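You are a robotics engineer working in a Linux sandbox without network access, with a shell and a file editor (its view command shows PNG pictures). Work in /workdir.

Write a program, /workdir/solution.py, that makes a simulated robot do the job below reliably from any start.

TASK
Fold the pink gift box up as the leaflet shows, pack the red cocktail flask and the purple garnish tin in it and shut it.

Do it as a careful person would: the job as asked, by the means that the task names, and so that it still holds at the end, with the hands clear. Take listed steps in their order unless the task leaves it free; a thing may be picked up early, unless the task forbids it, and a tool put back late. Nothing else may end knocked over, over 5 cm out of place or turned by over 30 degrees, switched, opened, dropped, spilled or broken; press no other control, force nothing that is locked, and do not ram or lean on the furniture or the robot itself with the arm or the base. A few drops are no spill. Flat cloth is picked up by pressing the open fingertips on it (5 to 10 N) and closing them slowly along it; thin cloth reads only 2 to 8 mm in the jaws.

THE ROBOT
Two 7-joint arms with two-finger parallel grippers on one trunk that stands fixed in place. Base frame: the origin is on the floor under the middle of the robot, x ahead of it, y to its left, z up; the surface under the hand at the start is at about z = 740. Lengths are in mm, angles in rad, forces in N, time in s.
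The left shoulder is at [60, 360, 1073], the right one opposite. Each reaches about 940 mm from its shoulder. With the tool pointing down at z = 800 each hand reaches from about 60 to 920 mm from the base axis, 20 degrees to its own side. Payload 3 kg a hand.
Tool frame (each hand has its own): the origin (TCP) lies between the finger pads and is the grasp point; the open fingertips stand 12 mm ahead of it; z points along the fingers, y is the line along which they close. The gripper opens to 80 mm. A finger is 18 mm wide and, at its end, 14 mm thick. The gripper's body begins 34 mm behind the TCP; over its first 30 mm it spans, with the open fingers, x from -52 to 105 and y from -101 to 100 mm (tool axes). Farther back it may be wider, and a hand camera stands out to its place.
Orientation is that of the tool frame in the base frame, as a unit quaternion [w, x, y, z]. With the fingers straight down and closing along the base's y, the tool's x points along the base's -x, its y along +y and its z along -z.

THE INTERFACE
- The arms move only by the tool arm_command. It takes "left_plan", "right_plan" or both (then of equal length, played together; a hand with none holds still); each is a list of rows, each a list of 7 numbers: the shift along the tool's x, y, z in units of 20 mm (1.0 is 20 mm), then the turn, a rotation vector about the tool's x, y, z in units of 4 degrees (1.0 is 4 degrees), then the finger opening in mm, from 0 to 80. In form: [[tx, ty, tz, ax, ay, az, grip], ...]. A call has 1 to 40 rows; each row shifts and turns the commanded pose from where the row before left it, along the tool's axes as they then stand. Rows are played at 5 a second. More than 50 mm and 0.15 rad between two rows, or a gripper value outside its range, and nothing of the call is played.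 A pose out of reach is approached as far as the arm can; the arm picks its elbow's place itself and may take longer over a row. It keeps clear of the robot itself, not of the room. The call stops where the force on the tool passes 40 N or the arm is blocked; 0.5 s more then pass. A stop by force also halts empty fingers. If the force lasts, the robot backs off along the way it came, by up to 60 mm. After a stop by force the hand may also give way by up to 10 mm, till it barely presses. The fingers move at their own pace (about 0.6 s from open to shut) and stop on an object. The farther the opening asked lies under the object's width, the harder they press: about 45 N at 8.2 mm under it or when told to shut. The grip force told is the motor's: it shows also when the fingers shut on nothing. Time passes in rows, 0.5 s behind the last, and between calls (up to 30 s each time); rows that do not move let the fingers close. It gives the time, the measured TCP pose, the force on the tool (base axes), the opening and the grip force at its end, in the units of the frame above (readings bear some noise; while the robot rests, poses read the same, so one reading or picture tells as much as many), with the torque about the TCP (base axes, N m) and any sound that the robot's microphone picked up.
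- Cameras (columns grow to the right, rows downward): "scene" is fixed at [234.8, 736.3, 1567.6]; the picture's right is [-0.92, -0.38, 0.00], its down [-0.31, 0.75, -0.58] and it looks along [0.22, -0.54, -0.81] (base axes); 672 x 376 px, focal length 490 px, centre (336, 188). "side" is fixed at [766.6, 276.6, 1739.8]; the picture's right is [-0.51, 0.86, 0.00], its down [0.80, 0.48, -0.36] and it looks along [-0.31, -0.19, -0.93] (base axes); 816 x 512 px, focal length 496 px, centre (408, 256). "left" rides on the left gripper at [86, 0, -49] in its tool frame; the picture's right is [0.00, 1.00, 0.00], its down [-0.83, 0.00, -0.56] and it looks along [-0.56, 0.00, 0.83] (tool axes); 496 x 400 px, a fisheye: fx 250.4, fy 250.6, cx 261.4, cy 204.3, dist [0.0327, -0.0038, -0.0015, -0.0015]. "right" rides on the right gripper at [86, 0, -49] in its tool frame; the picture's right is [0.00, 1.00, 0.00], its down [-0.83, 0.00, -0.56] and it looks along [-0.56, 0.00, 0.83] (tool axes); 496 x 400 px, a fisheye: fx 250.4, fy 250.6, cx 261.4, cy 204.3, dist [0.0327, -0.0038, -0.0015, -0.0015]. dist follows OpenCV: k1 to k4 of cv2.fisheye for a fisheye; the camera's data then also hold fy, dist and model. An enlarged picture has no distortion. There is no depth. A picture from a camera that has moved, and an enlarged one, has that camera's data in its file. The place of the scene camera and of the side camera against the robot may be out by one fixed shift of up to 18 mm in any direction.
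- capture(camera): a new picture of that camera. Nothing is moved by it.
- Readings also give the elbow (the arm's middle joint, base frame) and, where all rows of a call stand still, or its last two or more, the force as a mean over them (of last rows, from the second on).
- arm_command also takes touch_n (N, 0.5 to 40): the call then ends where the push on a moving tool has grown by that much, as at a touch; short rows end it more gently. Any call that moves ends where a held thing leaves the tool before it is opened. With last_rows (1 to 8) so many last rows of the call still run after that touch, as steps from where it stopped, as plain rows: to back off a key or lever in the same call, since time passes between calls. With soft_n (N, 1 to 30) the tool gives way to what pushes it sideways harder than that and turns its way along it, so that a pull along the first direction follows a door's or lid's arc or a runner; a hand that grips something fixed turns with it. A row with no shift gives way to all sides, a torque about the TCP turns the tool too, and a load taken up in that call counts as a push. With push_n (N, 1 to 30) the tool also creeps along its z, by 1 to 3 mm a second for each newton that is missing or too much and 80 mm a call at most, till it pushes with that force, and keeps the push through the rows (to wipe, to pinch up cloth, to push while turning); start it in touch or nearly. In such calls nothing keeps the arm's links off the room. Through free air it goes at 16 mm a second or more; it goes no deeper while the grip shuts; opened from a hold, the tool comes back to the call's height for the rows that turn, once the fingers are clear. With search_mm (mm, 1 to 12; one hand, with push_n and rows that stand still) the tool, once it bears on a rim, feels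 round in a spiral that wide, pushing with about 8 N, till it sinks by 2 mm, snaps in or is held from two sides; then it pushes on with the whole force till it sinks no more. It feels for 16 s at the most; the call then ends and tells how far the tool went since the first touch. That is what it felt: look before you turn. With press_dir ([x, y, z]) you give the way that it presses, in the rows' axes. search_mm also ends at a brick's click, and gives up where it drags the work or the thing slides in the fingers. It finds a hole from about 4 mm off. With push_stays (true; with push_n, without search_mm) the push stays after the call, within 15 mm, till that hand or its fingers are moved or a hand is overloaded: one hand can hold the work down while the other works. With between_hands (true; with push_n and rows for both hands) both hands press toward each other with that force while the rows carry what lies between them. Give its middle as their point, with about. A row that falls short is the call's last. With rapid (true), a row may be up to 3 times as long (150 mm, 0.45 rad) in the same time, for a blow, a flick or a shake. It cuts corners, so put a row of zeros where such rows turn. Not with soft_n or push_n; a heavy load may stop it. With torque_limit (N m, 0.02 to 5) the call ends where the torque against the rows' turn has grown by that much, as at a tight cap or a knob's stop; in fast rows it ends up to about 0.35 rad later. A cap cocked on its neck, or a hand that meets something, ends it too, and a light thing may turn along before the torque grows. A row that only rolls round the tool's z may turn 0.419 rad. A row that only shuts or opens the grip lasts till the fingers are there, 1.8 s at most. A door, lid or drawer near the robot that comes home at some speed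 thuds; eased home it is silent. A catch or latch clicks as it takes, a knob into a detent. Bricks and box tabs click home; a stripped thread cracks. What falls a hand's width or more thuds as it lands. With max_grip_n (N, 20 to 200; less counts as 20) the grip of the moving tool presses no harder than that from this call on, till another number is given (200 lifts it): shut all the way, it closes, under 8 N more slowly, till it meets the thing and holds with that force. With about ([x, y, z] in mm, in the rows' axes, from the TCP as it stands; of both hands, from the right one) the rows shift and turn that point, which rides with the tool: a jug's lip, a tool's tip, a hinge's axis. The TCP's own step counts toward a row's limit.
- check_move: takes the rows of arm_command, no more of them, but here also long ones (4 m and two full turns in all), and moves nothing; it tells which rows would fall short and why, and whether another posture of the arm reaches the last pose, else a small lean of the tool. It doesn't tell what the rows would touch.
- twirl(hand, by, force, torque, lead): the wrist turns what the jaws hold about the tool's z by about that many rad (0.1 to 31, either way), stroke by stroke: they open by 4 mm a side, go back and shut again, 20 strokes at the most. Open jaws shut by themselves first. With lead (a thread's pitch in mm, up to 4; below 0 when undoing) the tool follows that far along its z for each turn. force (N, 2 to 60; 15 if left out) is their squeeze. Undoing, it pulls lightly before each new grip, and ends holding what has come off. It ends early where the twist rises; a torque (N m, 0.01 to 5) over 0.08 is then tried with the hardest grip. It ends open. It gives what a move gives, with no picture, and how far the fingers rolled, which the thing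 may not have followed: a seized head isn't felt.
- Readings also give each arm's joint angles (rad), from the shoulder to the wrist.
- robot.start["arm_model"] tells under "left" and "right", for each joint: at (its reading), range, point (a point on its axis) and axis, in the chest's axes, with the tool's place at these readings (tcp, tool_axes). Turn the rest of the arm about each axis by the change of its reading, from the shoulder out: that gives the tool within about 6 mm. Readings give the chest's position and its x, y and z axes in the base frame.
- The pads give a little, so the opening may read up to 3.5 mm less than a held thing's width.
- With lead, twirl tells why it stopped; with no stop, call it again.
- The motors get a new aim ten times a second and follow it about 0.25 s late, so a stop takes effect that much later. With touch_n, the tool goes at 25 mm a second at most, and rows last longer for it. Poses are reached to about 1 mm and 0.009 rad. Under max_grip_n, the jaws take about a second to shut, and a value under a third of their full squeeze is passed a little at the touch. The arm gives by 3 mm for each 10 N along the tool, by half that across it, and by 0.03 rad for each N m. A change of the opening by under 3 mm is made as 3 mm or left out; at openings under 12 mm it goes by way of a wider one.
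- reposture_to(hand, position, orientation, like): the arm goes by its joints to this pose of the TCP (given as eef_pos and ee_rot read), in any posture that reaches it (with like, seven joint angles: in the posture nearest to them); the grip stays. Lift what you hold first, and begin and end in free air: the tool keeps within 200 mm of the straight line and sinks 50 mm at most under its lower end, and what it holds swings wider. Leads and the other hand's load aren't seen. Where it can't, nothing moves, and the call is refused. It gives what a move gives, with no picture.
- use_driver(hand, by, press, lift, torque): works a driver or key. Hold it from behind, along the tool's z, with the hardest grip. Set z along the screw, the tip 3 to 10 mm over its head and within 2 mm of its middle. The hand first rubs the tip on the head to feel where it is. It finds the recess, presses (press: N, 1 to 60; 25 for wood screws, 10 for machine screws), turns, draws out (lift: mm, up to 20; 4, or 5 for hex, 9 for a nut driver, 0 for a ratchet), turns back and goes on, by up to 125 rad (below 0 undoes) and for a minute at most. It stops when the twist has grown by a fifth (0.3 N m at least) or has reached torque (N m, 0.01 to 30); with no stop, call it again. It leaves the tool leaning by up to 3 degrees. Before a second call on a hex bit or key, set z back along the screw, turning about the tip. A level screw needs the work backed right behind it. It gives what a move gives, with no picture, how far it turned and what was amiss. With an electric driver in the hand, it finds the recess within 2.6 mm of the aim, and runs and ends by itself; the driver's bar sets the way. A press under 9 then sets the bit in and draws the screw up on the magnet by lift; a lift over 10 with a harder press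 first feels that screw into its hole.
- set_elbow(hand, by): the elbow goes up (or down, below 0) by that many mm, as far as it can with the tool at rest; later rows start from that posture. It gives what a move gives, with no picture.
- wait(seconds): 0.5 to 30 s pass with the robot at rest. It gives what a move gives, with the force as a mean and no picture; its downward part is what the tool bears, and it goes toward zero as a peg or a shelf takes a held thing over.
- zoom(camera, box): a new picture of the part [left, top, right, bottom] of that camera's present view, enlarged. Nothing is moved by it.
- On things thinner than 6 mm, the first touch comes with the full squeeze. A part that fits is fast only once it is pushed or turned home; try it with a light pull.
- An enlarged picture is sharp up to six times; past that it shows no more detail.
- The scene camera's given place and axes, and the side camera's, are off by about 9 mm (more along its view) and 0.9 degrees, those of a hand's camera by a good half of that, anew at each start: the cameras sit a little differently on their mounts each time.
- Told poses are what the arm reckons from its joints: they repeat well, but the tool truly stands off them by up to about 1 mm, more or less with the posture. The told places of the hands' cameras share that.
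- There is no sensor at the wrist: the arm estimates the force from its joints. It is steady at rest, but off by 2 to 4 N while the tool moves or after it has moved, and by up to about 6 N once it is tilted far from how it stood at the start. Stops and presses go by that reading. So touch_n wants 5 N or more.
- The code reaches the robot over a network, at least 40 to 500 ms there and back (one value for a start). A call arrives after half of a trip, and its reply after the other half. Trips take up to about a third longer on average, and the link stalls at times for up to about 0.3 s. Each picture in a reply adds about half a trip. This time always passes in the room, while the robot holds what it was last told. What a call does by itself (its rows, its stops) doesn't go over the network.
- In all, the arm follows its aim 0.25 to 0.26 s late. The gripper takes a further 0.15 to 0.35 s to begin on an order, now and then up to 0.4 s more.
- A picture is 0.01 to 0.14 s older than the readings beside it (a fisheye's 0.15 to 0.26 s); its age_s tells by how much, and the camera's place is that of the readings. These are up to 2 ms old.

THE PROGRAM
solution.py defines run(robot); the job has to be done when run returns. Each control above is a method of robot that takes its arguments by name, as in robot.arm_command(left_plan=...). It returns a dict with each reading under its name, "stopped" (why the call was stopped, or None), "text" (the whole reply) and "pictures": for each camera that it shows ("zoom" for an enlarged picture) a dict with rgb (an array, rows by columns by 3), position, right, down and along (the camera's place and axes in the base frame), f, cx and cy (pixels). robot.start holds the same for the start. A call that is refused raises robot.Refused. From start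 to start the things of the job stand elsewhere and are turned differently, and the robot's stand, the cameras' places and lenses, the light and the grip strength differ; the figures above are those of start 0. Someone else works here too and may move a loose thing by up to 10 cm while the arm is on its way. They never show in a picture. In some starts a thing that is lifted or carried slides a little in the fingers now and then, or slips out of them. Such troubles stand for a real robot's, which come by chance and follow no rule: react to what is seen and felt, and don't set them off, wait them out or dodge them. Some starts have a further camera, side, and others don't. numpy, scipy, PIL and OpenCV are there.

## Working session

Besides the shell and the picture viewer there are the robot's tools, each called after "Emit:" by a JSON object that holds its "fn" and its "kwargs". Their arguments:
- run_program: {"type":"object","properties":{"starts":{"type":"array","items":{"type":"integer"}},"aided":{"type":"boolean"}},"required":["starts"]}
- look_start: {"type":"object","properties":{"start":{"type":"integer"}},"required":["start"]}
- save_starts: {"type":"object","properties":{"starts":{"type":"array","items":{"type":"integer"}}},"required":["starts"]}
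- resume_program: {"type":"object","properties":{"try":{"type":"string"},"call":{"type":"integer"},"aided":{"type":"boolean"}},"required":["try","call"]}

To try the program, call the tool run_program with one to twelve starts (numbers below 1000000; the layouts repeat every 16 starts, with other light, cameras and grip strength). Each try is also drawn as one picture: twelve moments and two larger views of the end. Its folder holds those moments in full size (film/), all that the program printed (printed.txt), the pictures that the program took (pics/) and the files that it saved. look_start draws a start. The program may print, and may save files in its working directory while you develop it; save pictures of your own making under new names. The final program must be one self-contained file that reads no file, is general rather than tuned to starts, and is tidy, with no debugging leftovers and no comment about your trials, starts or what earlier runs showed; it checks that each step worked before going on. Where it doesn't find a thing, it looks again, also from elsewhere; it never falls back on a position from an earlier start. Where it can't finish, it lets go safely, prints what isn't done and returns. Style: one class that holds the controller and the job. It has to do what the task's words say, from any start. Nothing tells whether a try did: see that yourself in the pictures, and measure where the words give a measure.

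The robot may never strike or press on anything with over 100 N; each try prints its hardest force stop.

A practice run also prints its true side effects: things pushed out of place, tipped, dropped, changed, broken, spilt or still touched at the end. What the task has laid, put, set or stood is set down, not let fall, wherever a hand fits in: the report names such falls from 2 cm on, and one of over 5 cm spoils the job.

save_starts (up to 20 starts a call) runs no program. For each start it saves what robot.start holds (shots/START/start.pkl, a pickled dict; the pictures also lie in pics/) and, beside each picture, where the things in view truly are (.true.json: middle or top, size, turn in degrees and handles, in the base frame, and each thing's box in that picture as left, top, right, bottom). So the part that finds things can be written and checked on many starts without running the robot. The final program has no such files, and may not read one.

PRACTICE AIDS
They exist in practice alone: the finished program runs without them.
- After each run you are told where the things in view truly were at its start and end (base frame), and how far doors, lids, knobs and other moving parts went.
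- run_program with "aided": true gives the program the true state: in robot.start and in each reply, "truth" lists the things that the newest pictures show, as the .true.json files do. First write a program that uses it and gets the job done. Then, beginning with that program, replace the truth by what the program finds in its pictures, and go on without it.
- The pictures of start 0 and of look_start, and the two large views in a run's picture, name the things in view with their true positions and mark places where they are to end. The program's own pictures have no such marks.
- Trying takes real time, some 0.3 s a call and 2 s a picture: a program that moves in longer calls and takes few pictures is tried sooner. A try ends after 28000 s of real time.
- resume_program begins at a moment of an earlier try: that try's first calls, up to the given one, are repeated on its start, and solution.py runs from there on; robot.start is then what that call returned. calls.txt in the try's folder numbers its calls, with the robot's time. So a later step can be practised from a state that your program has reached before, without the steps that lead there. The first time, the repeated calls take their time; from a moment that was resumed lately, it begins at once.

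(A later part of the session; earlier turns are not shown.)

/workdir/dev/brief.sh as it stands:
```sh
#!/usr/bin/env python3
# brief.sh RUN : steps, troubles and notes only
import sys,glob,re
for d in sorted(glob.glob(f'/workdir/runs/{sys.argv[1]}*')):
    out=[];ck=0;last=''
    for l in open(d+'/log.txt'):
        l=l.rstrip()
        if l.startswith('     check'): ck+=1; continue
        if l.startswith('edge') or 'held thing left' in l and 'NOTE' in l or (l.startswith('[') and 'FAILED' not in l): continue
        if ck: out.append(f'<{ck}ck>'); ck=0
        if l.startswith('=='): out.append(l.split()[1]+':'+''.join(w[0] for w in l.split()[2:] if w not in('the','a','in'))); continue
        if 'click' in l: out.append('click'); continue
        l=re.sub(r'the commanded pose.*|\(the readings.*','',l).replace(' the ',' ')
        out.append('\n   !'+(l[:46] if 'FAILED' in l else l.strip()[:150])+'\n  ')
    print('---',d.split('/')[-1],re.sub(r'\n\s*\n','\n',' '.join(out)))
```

Emit:
{"fn": "run_program", "kwargs": {"starts": [32,33,35,36,37,39,44,47], "aided": true}}

```text
start 32: the program ran to its end; ended at 979 s after 555 calls; force stops 4, the hardest at 56 N; side effects: none; picture: runs/067_start32/film.png
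truly, at the start (base frame, mm): pink gift box middle [458.0, 306.0, 741.0], turned -176.0 degrees; red cocktail flask middle [666.0, -131.0, 749.0], turned -35.0 degrees; pink gift box inside top [458.0, 304.0, 743.0], turned -176.0 degrees; purple garnish tin middle [408.0, -93.0, 748.0], turned 162.0 degrees; pink gift box lid flap middle [481.0, -3.0, 741.0], turned to 0.0 degrees (shut 90.0, open 0.0); pink gift box left lid wing middle [567.0, 99.0, 741.0], turned to 0.0 degrees (shut 90.0, open 0.0); pink gift box lid middle [474.0, 95.0, 741.0], turned to 0.0 degrees (shut 90.0, open 0.0); pink gift box front wall middle [450.0, 414.0, 741.0], turned to -0.0 degrees (shut 90.0, open 0.0); pink gift box right front ear middle [348.0, 406.0, 741.0], turned to -0.0 degrees (shut 90.0, open 0.0); pink gift box wall top middle [448.0, 444.0, 741.0], turned to -0.0 degrees (shut 90.0, open 0.0); pink gift box inner wall middle [446.0, 473.0, 741.0], turned to -0.0 degrees (shut 90.0, open 0.0); pink gift box right side middle [355.0, 298.0, 741.0], turned to -0.0 degrees (shut 90.0, open 0.0); pink gift box left front ear middle [553.0, 421.0, 741.0], turned to -0.0 degrees (shut 90.0, open 0.0); pink gift box right lid wing middle [382.0, 85.0, 741.0], turned to 0.0 degrees (shut 90.0, open 0.0); pink gift box left back ear middle [569.0, 207.0, 741.0], turned to 0.0 degrees (shut 90.0, open 0.0); pink gift box left side middle [561.0, 314.0, 741.0], turned to -0.0 degrees (shut 90.0, open 0.0)
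truly, at the end (base frame, mm): pink gift box middle [450.0, 135.0, 792.0], turned 177.0 degrees; red cocktail flask middle [666.0, -131.0, 749.0], turned -35.0 degrees; pink gift box inside top [449.0, 133.0, 792.0], turned 177.0 degrees; purple garnish tin middle [575.0, -215.0, 748.0], turned 161.0 degrees; pink gift box lid flap middle [437.0, -156.0, 742.0], turned to 0.6 degrees (shut 90.0, open 0.0); pink gift box right lid wing middle [367.0, -58.0, 762.0], turned to 85.4 degrees (shut 90.0, open 0.0); pink gift box lid middle [441.0, -58.0, 742.0], turned to -0.1 degrees (shut 90.0, open 0.0); pink gift box left lid wing middle [533.0, -66.0, 742.0], turned to 0.5 degrees (shut 90.0, open 0.0); pink gift box left back ear middle [494.0, 53.0, 763.0], turned to 85.1 degrees (shut 90.0, open 0.0); pink gift box right back ear middle [399.0, 58.0, 763.0], turned to 86.8 degrees (shut 90.0, open 0.0); pink gift box front wall middle [452.0, 182.0, 864.0], turned to 89.5 degrees (shut 90.0, open 0.0); pink gift box right front ear middle [405.0, 182.0, 862.0], turned to 89.6 degrees (shut 90.0, open 0.0); pink gift box back wall middle [446.0, 45.0, 742.0], turned to 38.6 degrees (shut 90.0, open 0.0); pink gift box wall top middle [451.0, 163.0, 883.0], turned to 88.2 degrees (shut 90.0, open 0.0); pink gift box inner wall middle [451.0, 177.0, 860.0], turned to 91.0 degrees (shut 90.0, open 0.0); pink gift box left front ear middle [499.0, 177.0, 862.0], turned to 89.6 degrees (shut 90.0, open 0.0)
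truly, parts that move: pink gift box lid flap turns from 90 (shut) to 0 (open) degrees: 0 at the start, 0 to 0.6 on the way, 0.6 at the end; pink gift box left lid wing turns from 90 (shut) to 0 (open) degrees: 0 at the start, 0 to 0.5 on the way, 0.5 at the end; pink gift box lid turns from 90 (shut) to 0 (open) degrees: 0 at the start, -1.6 to 1.3 on the way, -0.1 at the end; pink gift box front wall turns from 90 (shut) to 0 (open) degrees: -0 at the start, -1.3 to 90.5 on the way, 89.5 at the end; pink gift box right front ear turns from 90 (shut) to 0 (open) degrees: -0 at the start, -0 to 137.6 on the way, 89.6 at the end; pink gift box wall top turns from 90 (shut) to 0 (open) degrees: -0 at the start, -0.2 to 98 on the way, 88.2 at the end; pink gift box inner wall turns from 90 (shut) to 0 (open) degrees: -0 at the start, -0.1 to 109.9 on the way, 91 at the end; pink gift box right side turns from 90 (shut) to 0 (open) degrees: -0 at the start, -0 to 126.3 on the way, 90.4 at the end

start 33: the program ran to its end; ended at 918 s after 552 calls; force stops 0; side effects: none; picture: runs/067_start33/film.png
truly, at the start (base frame, mm): pink gift box middle [545.0, 201.0, 741.0], turned -163.0 degrees; red cocktail flask middle [483.0, -146.0, 749.0], turned 141.0 degrees; pink gift box inside top [546.0, 199.0, 743.0], turned -163.0 degrees; purple garnish tin middle [730.0, -186.0, 748.0], turned -81.0 degrees; pink gift box front wall middle [515.0, 305.0, 741.0], turned to -0.0 degrees (shut 90.0, open 0.0); pink gift box wall top middle [506.0, 333.0, 741.0], turned to -0.0 degrees (shut 90.0, open 0.0); pink gift box inner wall middle [498.0, 362.0, 741.0], turned to -0.0 degrees (shut 90.0, open 0.0); pink gift box right front ear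 middle [416.0, 275.0, 741.0], turned to -0.0 degrees (shut 90.0, open 0.0); pink gift box left front ear middle [614.0, 333.0, 741.0], turned to -0.0 degrees (shut 90.0, open 0.0); pink gift box right side middle [446.0, 172.0, 741.0], turned to -0.0 degrees (shut 90.0, open 0.0); pink gift box lid flap middle [634.0, -96.0, 741.0], turned to 0.0 degrees (shut 90.0, open 0.0); pink gift box left side middle [644.0, 230.0, 741.0], turned to -0.0 degrees (shut 90.0, open 0.0); pink gift box right lid wing middle [518.0, -31.0, 741.0], turned to 0.0 degrees (shut 90.0, open 0.0); pink gift box back wall middle [576.0, 97.0, 741.0], turned to -0.0 degrees (shut 90.0, open 0.0); pink gift box lid middle [606.0, -2.0, 741.0], turned to 0.0 degrees (shut 90.0, open 0.0); pink gift box right back ear middle [477.0, 68.0, 741.0], turned to 0.0 degrees (shut 90.0, open 0.0)
truly, at the end (base frame, mm): pink gift box middle [500.0, 185.0, 741.0], turned -175.0 degrees; pink gift box inside top [500.0, 183.0, 743.0], turned -175.0 degrees; purple garnish tin middle [502.0, 145.0, 751.0], turned -166.0 degrees; pink gift box wall top middle [494.0, 263.0, 794.0], turned to 91.8 degrees (shut 90.0, open 0.0); pink gift box front wall middle [493.0, 266.0, 768.0], turned to 89.5 degrees (shut 90.0, open 0.0); pink gift box right front ear middle [447.0, 259.0, 768.0], turned to 89.6 degrees (shut 90.0, open 0.0); pink gift box lid flap middle [494.0, 255.0, 775.0], turned to 88.2 degrees (shut 90.0, open 0.0); pink gift box inner wall middle [494.0, 259.0, 768.0], turned to 87.5 degrees (shut 90.0, open 0.0); pink gift box left front ear middle [541.0, 267.0, 768.0], turned to 89.6 degrees (shut 90.0, open 0.0); pink gift box right back ear middle [459.0, 103.0, 768.0], turned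 to 89.5 degrees (shut 90.0, open 0.0); red oak chip tin middle [495.0, 770.0, 763.0], turned -90.0 degrees; pink gift box back wall middle [507.0, 102.0, 768.0], turned to 87.5 degrees (shut 90.0, open 0.0); pink gift box lid middle [501.0, 178.0, 796.0], turned to 91.3 degrees (shut 90.0, open 0.0); pink gift box left back ear middle [554.0, 110.0, 768.0], turned to 89.4 degrees (shut 90.0, open 0.0); pink gift box right lid wing middle [429.0, 175.0, 776.0], turned to 91.8 degrees (shut 90.0, open 0.0); pink gift box right side middle [424.0, 178.0, 768.0], turned to 89.9 degrees (shut 90.0, open 0.0)
truly, parts that move: pink gift box front wall turns from 90 (shut) to 0 (open) degrees: -0 at the start, -2.1 to 90.5 on the way, 89.5 at the end; pink gift box wall top turns from 90 (shut) to 0 (open) degrees: -0 at the start, -0.6 to 97.8 on the way, 91.8 at the end; pink gift box inner wall turns from 90 (shut) to 0 (open) degrees: -0 at the start, -0.4 to 102.2 on the way, 87.5 at the end; pink gift box right front ear turns from 90 (shut) to 0 (open) degrees: -0 at the start, -0 to 140.3 on the way, 89.6 at the end; pink gift box left front ear turns from 90 (shut) to 0 (open) degrees: -0 at the start, -0 to 140.9 on the way, 89.6 at the end; pink gift box right side turns from 90 (shut) to 0 (open) degrees: -0 at the start, -0 to 127 on the way, 89.9 at the end; pink gift box lid flap turns from 90 (shut) to 0 (open) degrees: 0 at the start, 0 to 115.1 on the way, 88.2 at the end; pink gift box left side turns from 90 (shut) to 0 (open) degrees: -0 at the start, -0 to 132.6 on the way, 89.4 at the end

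start 35: the program ran to its end; ended at 995 s after 655 calls; force stops 0; side effects: none; picture: runs/067_start35/film.png
truly, at the start (base frame, mm): pink gift box middle [649.0, 300.0, 741.0], turned 17.0 degrees; red cocktail flask middle [631.0, -22.0, 749.0], turned 77.0 degrees; pink gift box inside top [649.0, 301.0, 743.0], turned 17.0 degrees; purple garnish tin middle [865.0, 46.0, 748.0], turned 150.0 degrees; pink gift box left lid wing middle [497.0, 477.0, 741.0], turned to 0.0 degrees (shut 90.0, open 0.0); pink gift box left back ear middle [519.0, 372.0, 741.0], turned to 0.0 degrees (shut 90.0, open 0.0); pink gift box lid middle [586.0, 501.0, 741.0], turned to 0.0 degrees (shut 90.0, open 0.0); pink gift box back wall middle [617.0, 403.0, 741.0], turned to -0.0 degrees (shut 90.0, open 0.0); pink gift box left side middle [551.0, 269.0, 741.0], turned to -0.0 degrees (shut 90.0, open 0.0); pink gift box lid flap middle [557.0, 595.0, 741.0], turned to 0.0 degrees (shut 90.0, open 0.0); pink gift box right lid wing middle [673.0, 532.0, 741.0], turned to 0.0 degrees (shut 90.0, open 0.0); pink gift box right back ear middle [715.0, 433.0, 741.0], turned to 0.0 degrees (shut 90.0, open 0.0); pink gift box left front ear middle [583.0, 166.0, 741.0], turned to -0.0 degrees (shut 90.0, open 0.0); pink gift box right side middle [748.0, 331.0, 741.0], turned to -0.0 degrees (shut 90.0, open 0.0); pink gift box front wall middle [682.0, 196.0, 741.0], turned to -0.0 degrees (shut 90.0, open 0.0)
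truly, at the end (base frame, mm): pink gift box middle [552.0, 194.0, 741.0], turned -180.0 degrees; red cocktail flask middle [552.0, 215.0, 752.0], turned 89.0 degrees; pink gift box inside top [552.0, 192.0, 743.0], turned -180.0 degrees; purple garnish tin middle [550.0, 159.0, 751.0], turned 64.0 degrees; pink gift box wall top middle [552.0, 273.0, 795.0], turned to 90.0 degrees (shut 90.0, open 0.0); pink gift box front wall middle [552.0, 276.0, 768.0], turned to 89.5 degrees (shut 90.0, open 0.0); pink gift box lid flap middle [552.0, 264.0, 776.0], turned to 88.3 degrees (shut 90.0, open 0.0); pink gift box inner wall middle [552.0, 269.0, 768.0], turned to 89.2 degrees (shut 90.0, open 0.0); pink gift box left front ear middle [599.0, 273.0, 768.0], turned to 89.6 degrees (shut 90.0, open 0.0); pink gift box right back ear middle [505.0, 116.0, 768.0], turned to 89.5 degrees (shut 90.0, open 0.0); pink gift box back wall middle [552.0, 111.0, 768.0], turned to 87.5 degrees (shut 90.0, open 0.0); pink gift box right lid wing middle [480.0, 190.0, 776.0], turned to 91.1 degrees (shut 90.0, open 0.0); pink gift box lid middle [552.0, 187.0, 796.0], turned to 91.3 degrees (shut 90.0, open 0.0); pink gift box right side middle [475.0, 194.0, 768.0], turned to 89.8 degrees (shut 90.0, open 0.0); pink gift box left back ear middle [600.0, 116.0, 768.0], turned to 89.4 degrees (shut 90.0, open 0.0); red oak chip tin middle [545.0, 820.0, 763.0], turned -90.0 degrees
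truly, parts that move: pink gift box left lid wing turns from 90 (shut) to 0 (open) degrees: 0 at the start, 0 to 153.6 on the way, 91.7 at the end; pink gift box left back ear turns from 90 (shut) to 0 (open) degrees: 0 at the start, 0 to 142 on the way, 89.4 at the end; pink gift box lid turns from 90 (shut) to 0 (open) degrees: 0 at the start, -1 to 91.3 on the way, 91.3 at the end; pink gift box back wall turns from 90 (shut) to 0 (open) degrees: -0 at the start, -2.2 to 90.5 on the way, 87.5 at the end; pink gift box left side turns from 90 (shut) to 0 (open) degrees: -0 at the start, -0 to 126.7 on the way, 89.2 at the end; pink gift box lid flap turns from 90 (shut) to 0 (open) degrees: 0 at the start, 0 to 116.6 on the way, 88.3 at the end; pink gift box right lid wing turns from 90 (shut) to 0 (open) degrees: 0 at the start, -0.3 to 152.5 on the way, 91.1 at the end; pink gift box right back ear turns from 90 (shut) to 0 (open) degrees: 0 at the start, 0 to 140 on the way, 89.5 at the end

start 36: the program ran to its end; ended at 1085 s after 558 calls; force stops 0; side effects: none; picture: runs/067_start36/film.png
truly, at the start (base frame, mm): pink gift box middle [671.0, 89.0, 741.0], turned -160.0 degrees; red cocktail flask middle [585.0, -340.0, 749.0], turned -5.0 degrees; pink gift box inside top [671.0, 87.0, 743.0], turned -160.0 degrees; purple garnish tin middle [791.0, -290.0, 748.0], turned 149.0 degrees; pink gift box right front ear middle [536.0, 153.0, 741.0], turned to -0.0 degrees (shut 90.0, open 0.0); pink gift box right side middle [574.0, 53.0, 741.0], turned to -0.0 degrees (shut 90.0, open 0.0); pink gift box front wall middle [633.0, 190.0, 741.0], turned to -0.0 degrees (shut 90.0, open 0.0); pink gift box wall top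 middle [622.0, 218.0, 741.0], turned to -0.0 degrees (shut 90.0, open 0.0); pink gift box inner wall middle [612.0, 246.0, 741.0], turned to -0.0 degrees (shut 90.0, open 0.0); pink gift box left front ear middle [729.0, 225.0, 741.0], turned to -0.0 degrees (shut 90.0, open 0.0); pink gift box right back ear middle [612.0, -48.0, 741.0], turned to 0.0 degrees (shut 90.0, open 0.0); pink gift box left side middle [767.0, 125.0, 741.0], turned to -0.0 degrees (shut 90.0, open 0.0); pink gift box back wall middle [708.0, -13.0, 741.0], turned to -0.0 degrees (shut 90.0, open 0.0); pink gift box left back ear middle [805.0, 24.0, 741.0], turned to 0.0 degrees (shut 90.0, open 0.0); pink gift box right lid wing middle [659.0, -145.0, 741.0], turned to 0.0 degrees (shut 90.0, open 0.0); pink gift box lid middle [744.0, -109.0, 741.0], turned to 0.0 degrees (shut 90.0, open 0.0)
truly, at the end (base frame, mm): pink gift box middle [609.0, 177.0, 741.0], turned -178.0 degrees; red cocktail flask middle [606.0, 194.0, 752.0], turned -89.0 degrees; pink gift box inside top [609.0, 175.0, 743.0], turned -178.0 degrees; purple garnish tin middle [611.0, 133.0, 751.0], turned 61.0 degrees; red oak chip tin middle [595.0, 620.0, 763.0], turned -90.0 degrees; pink gift box wall top middle [607.0, 255.0, 794.0], turned to 91.6 degrees (shut 90.0, open 0.0); pink gift box right front ear middle [559.0, 253.0, 768.0], turned to 89.6 degrees (shut 90.0, open 0.0); oak smoker top middle [592.0, 713.0, 759.0], turned -90.0 degrees; pink gift box front wall middle [606.0, 258.0, 768.0], turned to 89.5 degrees (shut 90.0, open 0.0); blue almond dish middle [700.0, 615.0, 754.0], turned -90.0 degrees; pink gift box right back ear middle [564.0, 97.0, 768.0], turned to 89.5 degrees (shut 90.0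, open 0.0); pink gift box inner wall middle [607.0, 251.0, 768.0], turned to 87.6 degrees (shut 90.0, open 0.0); pink gift box lid flap middle [607.0, 247.0, 772.0], turned to 87.1 degrees (shut 90.0, open 0.0); pink gift box back wall middle [611.0, 94.0, 768.0], turned to 87.6 degrees (shut 90.0, open 0.0); pink gift box left front ear middle [654.0, 256.0, 768.0], turned to 89.6 degrees (shut 90.0, open 0.0); small whisky glass middle [700.0, 697.0, 780.0], turned -90.0 degrees
truly, parts that move: pink gift box right front ear turns from 90 (shut) to 0 (open) degrees: -0 at the start, -0 to 135.7 on the way, 89.6 at the end; pink gift box right side turns from 90 (shut) to 0 (open) degrees: -0 at the start, -0 to 126.8 on the way, 89.9 at the end; pink gift box front wall turns from 90 (shut) to 0 (open) degrees: -0 at the start, -1.3 to 90.5 on the way, 89.5 at the end; pink gift box wall top turns from 90 (shut) to 0 (open) degrees: -0 at the start, -0.2 to 98 on the way, 91.6 at the end; pink gift box inner wall turns from 90 (shut) to 0 (open) degrees: -0 at the start, -0.1 to 101.9 on the way, 87.6 at the end; pink gift box left front ear turns from 90 (shut) to 0 (open) degrees: -0 at the start, -0 to 140.7 on the way, 89.6 at the end; pink gift box right back ear turns from 90 (shut) to 0 (open) degrees: 0 at the start, 0 to 139.9 on the way, 89.5 at the end; pink gift box left side turns from 90 (shut) to 0 (open) degrees: -0 at the start, -0 to 131.5 on the way, 89.3 at the end

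start 37: the program ran to its end; ended at 926 s after 501 calls; force stops 0; side effects: none; picture: runs/067_start37/film.png
truly, at the start (base frame, mm): pink gift box middle [588.0, 75.0, 741.0], turned 172.0 degrees; red cocktail flask middle [637.0, -339.0, 749.0], turned 161.0 degrees; pink gift box inside top [588.0, 74.0, 743.0], turned 172.0 degrees; purple garnish tin middle [532.0, -333.0, 748.0], turned -108.0 degrees; pink gift box left front ear middle [706.0, 167.0, 741.0], turned to -0.0 degrees (shut 90.0, open 0.0); pink gift box left side middle [690.0, 60.0, 741.0], turned to -0.0 degrees (shut 90.0, open 0.0); pink gift box front wall middle [604.0, 182.0, 741.0], turned to -0.0 degrees (shut 90.0, open 0.0); pink gift box wall top middle [608.0, 212.0, 741.0], turned to -0.0 degrees (shut 90.0, open 0.0); pink gift box inner wall middle [612.0, 241.0, 741.0], turned to -0.0 degrees (shut 90.0, open 0.0); pink gift box left back ear middle [675.0, -46.0, 741.0], turned to 0.0 degrees (shut 90.0, open 0.0); pink gift box back wall middle [573.0, -32.0, 741.0], turned to -0.0 degrees (shut 90.0, open 0.0); pink gift box right front ear middle [502.0, 197.0, 741.0], turned to -0.0 degrees (shut 90.0, open 0.0); pink gift box right side middle [486.0, 90.0, 741.0], turned to -0.0 degrees (shut 90.0, open 0.0); pink gift box lid flap middle [543.0, -231.0, 741.0], turned to 0.0 degrees (shut 90.0, open 0.0); leaflet middle [891.0, 310.0, 873.0], turned -86.0 degrees; pink gift box right back ear middle [471.0, -16.0, 741.0], turned to 0.0 degrees (shut 90.0, open 0.0)
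truly, at the end (base frame, mm): pink gift box middle [549.0, 200.0, 741.0], turned -178.0 degrees; red cocktail flask middle [547.0, 221.0, 752.0], turned 91.0 degrees; pink gift box inside top [549.0, 198.0, 743.0], turned -178.0 degrees; purple garnish tin middle [549.0, 161.0, 751.0], turned 163.0 degrees; red oak chip tin middle [545.0, 620.0, 763.0], turned -90.0 degrees; pink gift box wall top middle [547.0, 278.0, 795.0], turned to 89.9 degrees (shut 90.0, open 0.0); pink gift box front wall middle [546.0, 282.0, 768.0], turned to 89.5 degrees (shut 90.0, open 0.0); pink gift box lid flap middle [547.0, 270.0, 775.0], turned to 88.1 degrees (shut 90.0, open 0.0); pink gift box inner wall middle [547.0, 275.0, 768.0], turned to 89.4 degrees (shut 90.0, open 0.0); blue almond dish middle [650.0, 615.0, 754.0], turned -90.0 degrees; oak smoker top middle [542.0, 713.0, 759.0], turned -90.0 degrees; pink gift box left front ear middle [594.0, 280.0, 768.0], turned to 89.6 degrees (shut 90.0, open 0.0); small whisky glass middle [650.0, 697.0, 780.0], turned -90.0 degrees; pink gift box right back ear middle [504.0, 120.0, 768.0], turned to 89.5 degrees (shut 90.0, open 0.0); pink gift box lid middle [549.0, 193.0, 796.0], turned to 91.4 degrees (shut 90.0, open 0.0); pink gift box right lid wing middle [478.0, 194.0, 775.0], turned to 91.8 degrees (shut 90.0, open 0.0)
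truly, parts that move: pink gift box left front ear turns from 90 (shut) to 0 (open) degrees: -0 at the start, -0 to 139.1 on the way, 89.6 at the end; pink gift box left side turns from 90 (shut) to 0 (open) degrees: -0 at the start, -0 to 132.5 on the way, 89.2 at the end; pink gift box front wall turns from 90 (shut) to 0 (open) degrees: -0 at the start, -2 to 90.5 on the way, 89.5 at the end; pink gift box wall top turns from 90 (shut) to 0 (open) degrees: -0 at the start, -0.5 to 98.1 on the way, 89.9 at the end; pink gift box inner wall turns from 90 (shut) to 0 (open) degrees: -0 at the start, -0.3 to 102.6 on the way, 89.4 at the end; pink gift box left back ear turns from 90 (shut) to 0 (open) degrees: 0 at the start, 0 to 140.9 on the way, 89.4 at the end; pink gift box back wall turns from 90 (shut) to 0 (open) degrees: -0 at the start, -2.2 to 90.5 on the way, 87.5 at the end; pink gift box right front ear turns from 90 (shut) to 0 (open) degrees: -0 at the start, -0 to 136.1 on the way, 89.6 at the end

start 39: the program ran to its end; ended at 1074 s after 637 calls; force stops 0; side effects: none; picture: runs/067_start39/film.png
truly, at the start (base frame, mm): pink gift box middle [638.0, 234.0, 741.0], turned 161.0 degrees; red cocktail flask middle [784.0, -68.0, 749.0], turned -30.0 degrees; pink gift box inside top [638.0, 232.0, 743.0], turned 161.0 degrees; purple garnish tin middle [594.0, -173.0, 748.0], turned -81.0 degrees; pink gift box right side middle [540.0, 266.0, 741.0], turned to -0.0 degrees (shut 90.0, open 0.0); pink gift box right back ear middle [506.0, 164.0, 741.0], turned to 0.0 degrees (shut 90.0, open 0.0); pink gift box back wall middle [604.0, 131.0, 741.0], turned to -0.0 degrees (shut 90.0, open 0.0); pink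 gift box right front ear middle [575.0, 368.0, 741.0], turned to -0.0 degrees (shut 90.0, open 0.0); pink gift box right lid wing middle [482.0, 59.0, 741.0], turned to 0.0 degrees (shut 90.0, open 0.0); pink gift box front wall middle [673.0, 336.0, 741.0], turned to -0.0 degrees (shut 90.0, open 0.0); pink gift box lid middle [571.0, 33.0, 741.0], turned to -0.0 degrees (shut 90.0, open 0.0); pink gift box wall top middle [682.0, 365.0, 741.0], turned to -0.0 degrees (shut 90.0, open 0.0); pink gift box lid flap middle [540.0, -60.0, 741.0], turned to 0.0 degrees (shut 90.0, open 0.0); pink gift box left side middle [736.0, 201.0, 741.0], turned to -0.0 degrees (shut 90.0, open 0.0); pink gift box left back ear middle [702.0, 99.0, 741.0], turned to 0.0 degrees (shut 90.0, open 0.0); pink gift box inner wall middle [691.0, 393.0, 741.0], turned to -0.0 degrees (shut 90.0, open 0.0)
truly, at the end (base frame, mm): pink gift box middle [601.0, 177.0, 741.0], turned -179.0 degrees; red cocktail flask middle [596.0, 199.0, 752.0], turned -89.0 degrees; pink gift box inside top [601.0, 175.0, 743.0], turned -179.0 degrees; purple garnish tin middle [599.0, 139.0, 751.0], turned -171.0 degrees; pink gift box wall top middle [599.0, 255.0, 795.0], turned to 89.0 degrees (shut 90.0, open 0.0); pink gift box front wall middle [599.0, 258.0, 768.0], turned to 89.5 degrees (shut 90.0, open 0.0); pink gift box lid flap middle [600.0, 247.0, 774.0], turned to 87.8 degrees (shut 90.0, open 0.0); pink gift box inner wall middle [600.0, 251.0, 768.0], turned to 90.3 degrees (shut 90.0, open 0.0); pink gift box right back ear middle [555.0, 97.0, 768.0], turned to 89.5 degrees (shut 90.0, open 0.0); pink gift box back wall middle [602.0, 94.0, 768.0], turned to 87.6 degrees (shut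 90.0, open 0.0); pink gift box left front ear middle [647.0, 256.0, 768.0], turned to 89.6 degrees (shut 90.0, open 0.0); pink gift box right lid wing middle [529.0, 172.0, 775.0], turned to 91.2 degrees (shut 90.0, open 0.0); pink gift box right side middle [524.0, 175.0, 768.0], turned to 90.0 degrees (shut 90.0, open 0.0); pink gift box left back ear middle [650.0, 99.0, 768.0], turned to 89.4 degrees (shut 90.0, open 0.0); pink gift box lid middle [601.0, 169.0, 795.0], turned to 91.9 degrees (shut 90.0, open 0.0); red oak chip tin middle [595.0, 820.0, 763.0], turned -90.0 degrees
truly, parts that move: pink gift box right side turns from 90 (shut) to 0 (open) degrees: -0 at the start, -0 to 126.7 on the way, 90 at the end; pink gift box right back ear turns from 90 (shut) to 0 (open) degrees: 0 at the start, 0 to 142.7 on the way, 89.5 at the end; pink gift box back wall turns from 90 (shut) to 0 (open) degrees: -0 at the start, -2.2 to 90.5 on the way, 87.6 at the end; pink gift box right front ear turns from 90 (shut) to 0 (open) degrees: -0 at the start, -0 to 136.8 on the way, 89.6 at the end; pink gift box right lid wing turns from 90 (shut) to 0 (open) degrees: 0 at the start, -0.1 to 152.9 on the way, 91.2 at the end; pink gift box front wall turns from 90 (shut) to 0 (open) degrees: -0 at the start, -0.9 to 90.5 on the way, 89.5 at the end; pink gift box lid turns from 90 (shut) to 0 (open) degrees: -0 at the start, -1.2 to 91.9 on the way, 91.9 at the end; pink gift box wall top turns from 90 (shut) to 0 (open) degrees: -0 at the start, -0.1 to 97.7 on the way, 89 at the end

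start 44: the program ran to its end; ended at 1090 s after 598 calls; force stops 2, the hardest at 46 N; side effects: none; picture: runs/067_start44/film.png
truly, at the start (base frame, mm): pink gift box middle [540.0, 20.0, 741.0], turned -161.0 degrees; red cocktail flask middle [736.0, -340.0, 749.0], turned 154.0 degrees; pink gift box inside top [541.0, 19.0, 743.0], turned -161.0 degrees; purple garnish tin middle [437.0, -267.0, 748.0], turned 166.0 degrees; pink gift box front wall middle [505.0, 122.0, 741.0], turned to -0.0 degrees (shut 90.0, open 0.0); pink gift box right front ear middle [408.0, 88.0, 741.0], turned to -0.0 degrees (shut 90.0, open 0.0); pink gift box right side middle [443.0, -14.0, 741.0], turned to -0.0 degrees (shut 90.0, open 0.0); pink gift box wall top middle [495.0, 151.0, 741.0], turned to -0.0 degrees (shut 90.0, open 0.0); pink gift box inner wall middle [485.0, 178.0, 741.0], turned to -0.0 degrees (shut 90.0, open 0.0); pink gift box left front ear middle [602.0, 156.0, 741.0], turned to -0.0 degrees (shut 90.0, open 0.0); pink gift box left side middle [638.0, 54.0, 741.0], turned to -0.0 degrees (shut 90.0, open 0.0); pink gift box back wall middle [576.0, -82.0, 741.0], turned to -0.0 degrees (shut 90.0, open 0.0); pink gift box right back ear middle [479.0, -115.0, 741.0], turned to 0.0 degrees (shut 90.0, open 0.0); pink gift box right lid wing middle [524.0, -213.0, 741.0], turned to 0.0 degrees (shut 90.0, open 0.0); pink gift box lid flap middle [643.0, -272.0, 741.0], turned to 0.0 degrees (shut 90.0, open 0.0); pink gift box left back ear middle [673.0, -47.0, 741.0], turned to 0.0 degrees (shut 90.0, open 0.0)
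truly, at the end (base frame, mm): pink gift box middle [452.0, 169.0, 741.0], turned -180.0 degrees; red cocktail flask middle [451.0, 190.0, 752.0], turned 91.0 degrees; pink gift box inside top [452.0, 167.0, 743.0], turned -180.0 degrees; purple garnish tin middle [451.0, 129.0, 751.0], turned 77.0 degrees; red oak chip tin middle [445.0, 620.0, 763.0], turned -90.0 degrees; blue almond dish middle [550.0, 615.0, 754.0], turned -90.0 degrees; small whisky glass middle [550.0, 697.0, 780.0], turned -90.0 degrees; pink gift box wall top middle [452.0, 248.0, 794.0], turned to 91.3 degrees (shut 90.0, open 0.0); pink gift box front wall middle [452.0, 251.0, 768.0], turned to 89.5 degrees (shut 90.0, open 0.0); pink gift box lid flap middle [452.0, 239.0, 774.0], turned to 87.9 degrees (shut 90.0, open 0.0); pink gift box inner wall middle [452.0, 244.0, 768.0], turned to 88.0 degrees (shut 90.0, open 0.0); pink gift box left front ear middle [499.0, 248.0, 768.0], turned to 89.6 degrees (shut 90.0, open 0.0); pink gift box right front ear middle [405.0, 247.0, 768.0], turned to 89.6 degrees (shut 90.0, open 0.0); pink gift box back wall middle [452.0, 86.0, 768.0], turned to 87.6 degrees (shut 90.0, open 0.0); pink gift box right back ear middle [405.0, 90.0, 768.0], turned to 89.5 degrees (shut 90.0, open 0.0); pink gift box left back ear middle [500.0, 91.0, 768.0], turned to 89.4 degrees (shut 90.0, open 0.0)
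truly, parts that move: pink gift box front wall turns from 90 (shut) to 0 (open) degrees: -0 at the start, -1.8 to 90.6 on the way, 89.5 at the end; pink gift box right front ear turns from 90 (shut) to 0 (open) degrees: -0 at the start, -0 to 139.6 on the way, 89.6 at the end; pink gift box right side turns from 90 (shut) to 0 (open) degrees: -0 at the start, -0 to 126.7 on the way, 90.1 at the end; pink gift box wall top turns from 90 (shut) to 0 (open) degrees: -0 at the start, -0.3 to 97.9 on the way, 91.3 at the end; pink gift box inner wall turns from 90 (shut) to 0 (open) degrees: -0 at the start, -0.2 to 102.2 on the way, 88 at the end; pink gift box left front ear turns from 90 (shut) to 0 (open) degrees: -0 at the start, -0 to 141.5 on the way, 89.6 at the end; pink gift box left side turns from 90 (shut) to 0 (open) degrees: -0 at the start, -0 to 132.4 on the way, 89.3 at the end; pink gift box back wall turns from 90 (shut) to 0 (open) degrees: -0 at the start, -2.2 to 90.5 on the way, 87.6 at the end

start 47: the program ran to its end; ended at 1025 s after 610 calls; force stops 0; side effects: none; picture: runs/067_start47/film.png
truly, at the start (base frame, mm): pink gift box middle [686.0, 156.0, 741.0], turned 11.0 degrees; red cocktail flask middle [829.0, -237.0, 749.0], turned 148.0 degrees; pink gift box inside top [686.0, 158.0, 743.0], turned 11.0 degrees; purple garnish tin middle [604.0, -243.0, 748.0], turned -164.0 degrees; pink gift box left side middle [585.0, 136.0, 741.0], turned to -0.0 degrees (shut 90.0, open 0.0); pink gift box left back ear middle [564.0, 241.0, 741.0], turned to 0.0 degrees (shut 90.0, open 0.0); pink gift box left front ear middle [607.0, 30.0, 741.0], turned to -0.0 degrees (shut 90.0, open 0.0); pink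 gift box back wall middle [665.0, 262.0, 741.0], turned to -0.0 degrees (shut 90.0, open 0.0); pink gift box left lid wing middle [553.0, 348.0, 741.0], turned to 0.0 degrees (shut 90.0, open 0.0); pink gift box front wall middle [708.0, 50.0, 741.0], turned to -0.0 degrees (shut 90.0, open 0.0); pink gift box wall top middle [714.0, 21.0, 741.0], turned to -0.0 degrees (shut 90.0, open 0.0); pink gift box lid middle [644.0, 363.0, 741.0], turned to 0.0 degrees (shut 90.0, open 0.0); pink gift box inner wall middle [720.0, -8.0, 741.0], turned to -0.0 degrees (shut 90.0, open 0.0); pink gift box right side middle [788.0, 177.0, 741.0], turned to -0.0 degrees (shut 90.0, open 0.0); pink gift box right back ear middle [766.0, 282.0, 741.0], turned to 0.0 degrees (shut 90.0, open 0.0); pink gift box right front ear middle [809.0, 71.0, 741.0], turned to -0.0 degrees (shut 90.0, open 0.0)
truly, at the end (base frame, mm): pink gift box middle [603.0, 184.0, 741.0], turned 178.0 degrees; red cocktail flask middle [599.0, 205.0, 752.0], turned 88.0 degrees; pink gift box inside top [603.0, 182.0, 743.0], turned 178.0 degrees; purple garnish tin middle [601.0, 145.0, 751.0], turned 109.0 degrees; red oak chip tin middle [595.0, 620.0, 763.0], turned -90.0 degrees; pink gift box wall top middle [605.0, 262.0, 795.0], turned to 89.5 degrees (shut 90.0, open 0.0); pink gift box right front ear middle [558.0, 263.0, 768.0], turned to 89.6 degrees (shut 90.0, open 0.0); oak smoker top middle [592.0, 713.0, 759.0], turned -90.0 degrees; pink gift box front wall middle [605.0, 266.0, 768.0], turned to 89.5 degrees (shut 90.0, open 0.0); pink gift box lid flap middle [605.0, 254.0, 775.0], turned to 88.2 degrees (shut 90.0, open 0.0); pink gift box inner wall middle [605.0, 258.0, 768.0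], turned to 89.7 degrees (shut 90.0, open 0.0); blue almond dish middle [700.0, 615.0, 754.0], turned -90.0 degrees; pink gift box right back ear middle [554.0, 107.0, 768.0], turned to 89.5 degrees (shut 90.0, open 0.0); pink gift box left front ear middle [653.0, 261.0, 768.0], turned to 89.6 degrees (shut 90.0, open 0.0); pink gift box back wall middle [600.0, 101.0, 768.0], turned to 87.5 degrees (shut 90.0, open 0.0); small whisky glass middle [700.0, 697.0, 780.0], turned -90.0 degrees
truly, parts that move: pink gift box left side turns from 90 (shut) to 0 (open) degrees: -0 at the start, -0 to 126.5 on the way, 89.2 at the end; pink gift box left back ear turns from 90 (shut) to 0 (open) degrees: 0 at the start, 0 to 140.2 on the way, 89.4 at the end; pink gift box left front ear turns from 90 (shut) to 0 (open) degrees: -0 at the start, -0 to 139.7 on the way, 89.6 at the end; pink gift box back wall turns from 90 (shut) to 0 (open) degrees: -0 at the start, -2.2 to 90.5 on the way, 87.5 at the end; pink gift box left lid wing turns from 90 (shut) to 0 (open) degrees: 0 at the start, 0 to 153.6 on the way, 91.8 at the end; pink gift box front wall turns from 90 (shut) to 0 (open) degrees: -0 at the start, -1.5 to 90.7 on the way, 89.5 at the end; pink gift box wall top turns from 90 (shut) to 0 (open) degrees: -0 at the start, -0.3 to 97.6 on the way, 89.5 at the end; pink gift box lid turns from 90 (shut) to 0 (open) degrees: 0 at the start, -1.2 to 91.4 on the way, 91.4 at the end
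```

```bash
cd /workdir; python3 dev/brief.sh 067
```

```text
--- 067_start32 #0:st #20:mr #54:rns <1ck> #81:rfs <1ck> #126:ssu #166:ffe #184:ffe #193:fbe #217:fbe #226:rfw #253:lfw click #283:mr #291:rbw #334:fw #380:fw 
   !NOTE #394 travel/prise: left forearm leant on something, up to 70 N
   !NOTE #394 travel/prise: stopped in row 11 (left hand): force on tool passed its limit at 50 N
   !fold in a wing: stopped in row 11 (left hand): force on tool passed its limit at 50 N
   !NOTE #395 let_go/stand_clear: left forearm leant on something, up to 10 N
   !NOTE #396 grip/let_go: left forearm leant on something, up to 6 N
   !NOTE #397 let_go/stand_clear: left forearm leant on something, up to 4 N
   ![738] #405 find_box l n110 0.32 FAILED T(444,1
   ![738] #405 find_box l n116 0.48 FAILED T(444,1
   !NOTE #422 travel/prise: right forearm leant on something, up to 45 N
   !NOTE #422 travel/prise: stopped in row 11 (left hand): force on tool passed its limit at 56 N
   !fold in a wing: stopped in row 11 (left hand): force on tool passed its limit at 56 N
   !NOTE #423 let_go/stand_clear: left forearm leant on something, up to 9 N
   !NOTE #424 grip/let_go: left forearm leant on something, up to 5 N
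   !NOTE #425 let_go/stand_clear: right forearm leant on something, up to 6 N
   ![789] #434 find_box l n123 0.38 FAILED T(446,1
   ![789] #434 find_box l n113 0.48 FAILED T(446,1
   !NOTE #451 travel/prise: left forearm leant on something, up to 35 N
   !NOTE #451 travel/prise: stopped in row 11 (left hand): force on tool passed its limit at 45 N
   !fold in a wing: stopped in row 11 (left hand): force on tool passed its limit at 45 N
   !NOTE #452 let_go/stand_clear: left forearm leant on something, up to 7 N
   !NOTE #453 grip/let_go: left forearm leant on something, up to 7 N
   !NOTE #454 let_go/stand_clear: right forearm leant on something, up to 13 N
   ![838] #463 find_box l n131 0.42 FAILED T(446,1
   ![838] #463 find_box l n100 0.40 FAILED T(446,1
   !NOTE #540 travel/prise: left forearm leant on something, up to 8 N
   !NOTE #540 travel/prise: stopped in row 11 (left hand): force on tool passed its limit at 40 N
   !fold in a wing: stopped in row 11 (left hand): force on tool passed its limit at 40 N
   ![970] #552 find_box l n144 0.45 FAILED T(448,1
   ![970] #552 find_box l n114 0.47 FAILED T(448,1
   !Stopped: could not fold in a wing. Not done: back wall and lid, packing, shutting box.
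   !END 978.5 T(450,135,88) fr90 ri88 in91 ba39 w+85 fe+90 be+87 fe-90 be-85
  
--- 067_start33 #0:st #20:mr #54:rns #80:rfs #120:ssu #160:ffe #178:ffe #187:fbe #233:fbe #241:rfw #268:lfw click #300:mr #308:rbw #333:fw #378:fw #405:ff #427:sboib #452:pfwh #460:pf #486:pt #508:sl 
   !The box is folded, packed and shut.
   !END 917.6 T(500,185,95) fr90 ri92 in88 ba88 li91 fl88 fe+90 be+90 fe-90 be-89
  
--- 067_start35 #0:st #20:mr <44ck> #140:rns <1ck> #165:rfs #208:ssu #248:tbr #273:ffe #291:ffe #300:fbe #323:fbe #331:rfw #357:lfw click #387:mr #393:rbw #418:fw #462:fw #489:ff #511:sboib #537:pfwh #546:pf #571:pt #593:sl 
   !The box is folded, packed and shut.
   !END 994.8 T(552,194,90) fr90 ri90 in89 ba88 li91 fl88 s+90 w+91 fe+90 be+90 fe-90 be-89
  
--- 067_start36 #0:st #20:rns #51:rfs #92:ssu #134:ffe #151:ffe #159:fbe #182:fbe #191:rfw #218:lfw click #250:mr #256:rbw #282:fw #326:fw #412:ff #434:sboib #460:pfwh #468:pf #493:pt #515:sl 
   !The box is folded, packed and shut.
   !END 1084.9 T(609,177,92) fr90 ri92 in88 ba88 fl87 fe+90 be+90 fe-90
  
--- 067_start37 #0:st #20:rns #48:rfs #90:ssu #130:ffe #148:ffe #156:fbe #179:fbe #187:rfw #214:lfw click #245:mr #251:rbw #276:fw #322:fw #350:ff #371:sboib #397:pfwh #409:pf #434:pt #456:sl 
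   !The box is folded, packed and shut.
   !END 926.1 T(549,200,92) fr90 ri90 in89 li91 fl88 fe+90 be+90 fe-90
  
--- 067_start39 #0:st #20:mr #83:rns #109:rfs #151:ssu #193:ffe #211:ffe #219:fbe #242:fbe #251:rfw #277:lfw click #308:mr #314:rbw #340:fw #385:fw #472:ff #494:sboib #519:pfwh #527:pf <1ck> #553:pt #575:sl 
   !The box is folded, packed and shut.
   !END 1073.9 T(601,177,91) fr90 ri89 in90 ba88 li92 fl88 s+90 w+91 fe+90 be+90 fe-90 be-89
  
--- 067_start44 #0:st #20:rns #50:rfs #91:ssu #131:ffe #168:ffe #177:fbe #201:fbe #210:rfw #237:lfw click #268:mr #276:rbw #302:fw #348:fw 
   !NOTE #362 travel/prise: stopped in row 11 (left hand): force on tool passed its limit at 46 N
   !fold in a wing: stopped in row 11 (left hand): force on tool passed its limit at 46 N
   ![691] #373 find_box l n95 0.37 FAILED T(452,14
   ![691] #373 find_box l n100 0.47 FAILED T(452,1
   !NOTE #389 travel/prise: left forearm leant on something, up to 39 N
   !NOTE #389 travel/prise: stopped in row 11 (left hand): force on tool passed its limit at 40 N
   !fold in a wing: stopped in row 11 (left hand): force on tool passed its limit at 40 N
   !NOTE #390 let_go/stand_clear: left forearm leant on something, up to 8 N
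   !NOTE #391 grip/let_go: left forearm leant on something, up to 5 N
   !NOTE #392 let_go/stand_clear: right forearm leant on something, up to 4 N
   ![739] #401 find_box l n66 0.25 FAILED T(453,13
   ![739] #401 find_box l n100 0.46 FAILED T(453,1
   #429:ff #452:sboib #479:pfwh #487:pf #530:pt #552:sl 
   !The box is folded, packed and shut.
   !END 1089.5 T(452,169,90) fr90 ri91 in88 ba88 fl88 fe+90 be+90 fe-90
  
--- 067_start47 #0:st #20:mr #52:rns #76:rfs #118:ssu #158:tbr #184:ffe #202:ffe #210:fbe #233:fbe #241:rfw #269:lfw click #299:mr #305:rbw #330:fw #375:fw #464:ff #486:sboib #512:pfwh #520:pf #545:pt #567:sl 
   !The box is folded, packed and shut.
   !END 1025.3 T(603,184,89) fr90 ri90 in90 ba88 fl88 fe+90 be+90 fe-90
  
```

```bash
cd /workdir && cat dev/trace.py; sed -n '/== #326/,/== #412/p' runs/067_start36/log.txt; echo; sed -n '/== #334/,/== #380/p' runs/067_start32/log.txt; sed -n '/== #380/,+14p' runs/067_start32/log.txt
```

```text
# trace.py run first last : per-call poses (box frame), forces, truth
import sys,pickle,numpy as np,glob
sys.path.insert(0,'/workdir/dev')
from scipy.spatial.transform import Rotation as Rot
np.set_printoptions(precision=1,suppress=True,linewidth=220)
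d=glob.glob(f'/workdir/runs/{sys.argv[1]}*')[0]; rec=pickle.load(open(d+'/dev.pkl','rb'))[2]; a,b=int(sys.argv[2]),int(sys.argv[3]); last=''
for x in rec:
    if a<=x['n']<=b:
        st=x['state']; r=x['r']; yaw=st['yaw']+(180 if np.sin(np.radians(st['yaw']))<0 else 0); B=Rot.from_euler('z',yaw,degrees=True).as_matrix().T; c=np.array([st['x'],st['y'],740])
        o=f"#{x['n']} {r['clock']:.0f} {'/'.join(x['who'].split('/')[-2:])}"
        for h in (('left','right') if '-b' in sys.argv else x['hands']):
            q=r[h+'_ee_rot']; M=Rot.from_quat([*q[1:],q[0]]).as_matrix(); p=np.array(r[h+'_eef_pos']); F=np.array(r.get(h+'_mean force',r[h+'_ft_force']))
            o+=f" {h[0]}{B@(p+12*M[:,2]-c)} F{(B@F).round().astype(int)} g{r[h+'_gripper_width']:.1f}"
            e=B@(p-x['aim'][h][0])
            if np.linalg.norm(e)>2: o+=f' d{e}'
        if '-c' in sys.argv:
            from arm import clear
            k=clear(r['left_joint angles'],r['right_joint angles'],r['left_gripper_width'],r['right_gripper_width']); o+=f' c{k[0]:.0f} {k[1]}-{k[2]}'
        t=x['ttext']; tt=[w for w in t.split() if w not in last.split()]; last=t
        print(o,' '.join(tt),r['stopped'] or '')
== #326 fold in a wing
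[672] #331 rock r n217 1.00 (598,161,94) e[-2.8 19.8  0.2] ba36
[672] #332 clamp r n215 1.00 (598,161,94) e[-2.6 19.8  0.2] s+90/90
[678] #336 pinch_side l n83 0.81 (599,160,94) e[-1.7 14.6  0.4] 
[687] #343 clamp r n208 1.00 (598,161,95) e[-2.2 14.1  0.5] 
[697] #348 rock r n211 1.00 (598,160,94) e[-1.1 -0.9  0.1] ba35
[704] #354 pinch_side l n67 1.00 (601,159,94) e[ 1.7 -1.3  0.1] 
[720] #365 square_up l n72 0.95 (602,161,90) e[ 0.7 -2.4  0.3] s+90/90
[725] #370 rock r n208 0.99 (600,163,90) e[-1.2 -0.5  0.4] ba35
[725] #371 clamp r n214 1.00 (600,163,90) e[-1.3 -0.2  0.4] s+90/90
[730] #374 pinch_side l n104 0.87 (602,163,90) e[-0.3 -0.2  0.4] 
[736] #379 clamp r n193 0.99 (601,163,91) e[-1.3 -0.3  0.3] 
[747] #385 rock r n212 1.00 (603,160,91) e[-1.  14.1 -0.1] ba34/35
[752] #389 hold_lid r n127 0.93 (602,159,91) e[-1.6 16.3  0.1] 
[760] #392 press l n75 1.00 (601,159,91) e[-2.5  9.6 -0. ] 
[768] #397 hold_lid r n92 0.98 (603,161,90) e[-2.1 10.   0.2] 
[819] #412 crease_wing r n115 0.92 (605,160,89) e[-2.2  9.   0.4] w+92/91 w-93/92
== #412 fold in the flap

== #334 fold in a wing
[614] #338 rock r n205 0.96 (449,149,90) e[-0.8  1.   0. ] ba41
[614] #339 clamp r n204 0.97 (449,149,90) e[-0.5  1.3 -0. ] s+90/90
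[620] #343 pinch_side l n98 0.95 (448,149,90) e[-1.4  0.6 -0.1] 
[626] #348 clamp r n172 0.97 (447,149,90) e[-1.   0.9 -0.1] 
[636] #354 rock r n191 0.95 (448,146,90) e[-0.1 17.6 -0.2] ba37/38
[641] #358 hold_lid r n134 0.99 (447,145,90) e[-1.2 16.5 -0.1] 
[649] #361 press l n93 1.00 (448,146,90) e[-0.1 13.6  0. ] 
[656] #366 hold_lid r n111 1.00 (444,151,91) e[-2.4 14.   0.2] 
[701] #380 crease_wing r n138 0.97 (443,151,92) e[-1.9 12.9  0. ] w+93/92 w-1/0
== #380 fold in a wing
== #380 fold in a wing
[701] #381 hold_lid r n135 0.96 (442,151,92) e[-2.  12.9  0. ] 
[707] #385 press l n68 1.00 (444,152,92) e[-0.9 14.5 -0.1] 
[714] #390 hold_lid r n86 0.97 (446,155,91) e[-0.7 15.6  0.1] 
  NOTE #394 travel/prise: the left forearm leant on something, up to 70 N
  NOTE #394 travel/prise: stopped in row 11 (left hand): the force on the tool passed its limit at 50 N (the readings are from after the stop) (forearm on the other arm); the commanded pose is now the measured one
fold in a wing: stopped in row 11 (left hand): the force on the tool passed its limit at 50 N (the readings are from after the stop) (forearm on the other arm); the commanded pose is now the measured one
  NOTE #395 let_go/stand_clear: the left forearm leant on something, up to 10 N
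  NOTE #396 grip/let_go: the left forearm leant on something, up to 6 N
  NOTE #397 let_go/stand_clear: the left forearm leant on something, up to 4 N
[738] #405 find_box l n224 0.92 (445,157,91) e[ 0.9 26.9  3.9] ba39 s+91/90 w-1/0
[738] #405 find_box l n110 0.32 FAILED T(444,130,87) fr90 ri88 in91 s+90 w+92 fe+90 be+87 fe-90 be-85
[738] #405 find_box l n116 0.48 FAILED T(444,130,87) fr90 ri88 in91 s+90 w+92 fe+90 be+87 fe-90 be-85
[748] #409 hold_lid r n125 0.98 (444,156,91) e[-1.4 18.   0.4] 
[755] #413 press l n79 1.00 (445,157,91) e[-0.9 14.5  0.3] 
```

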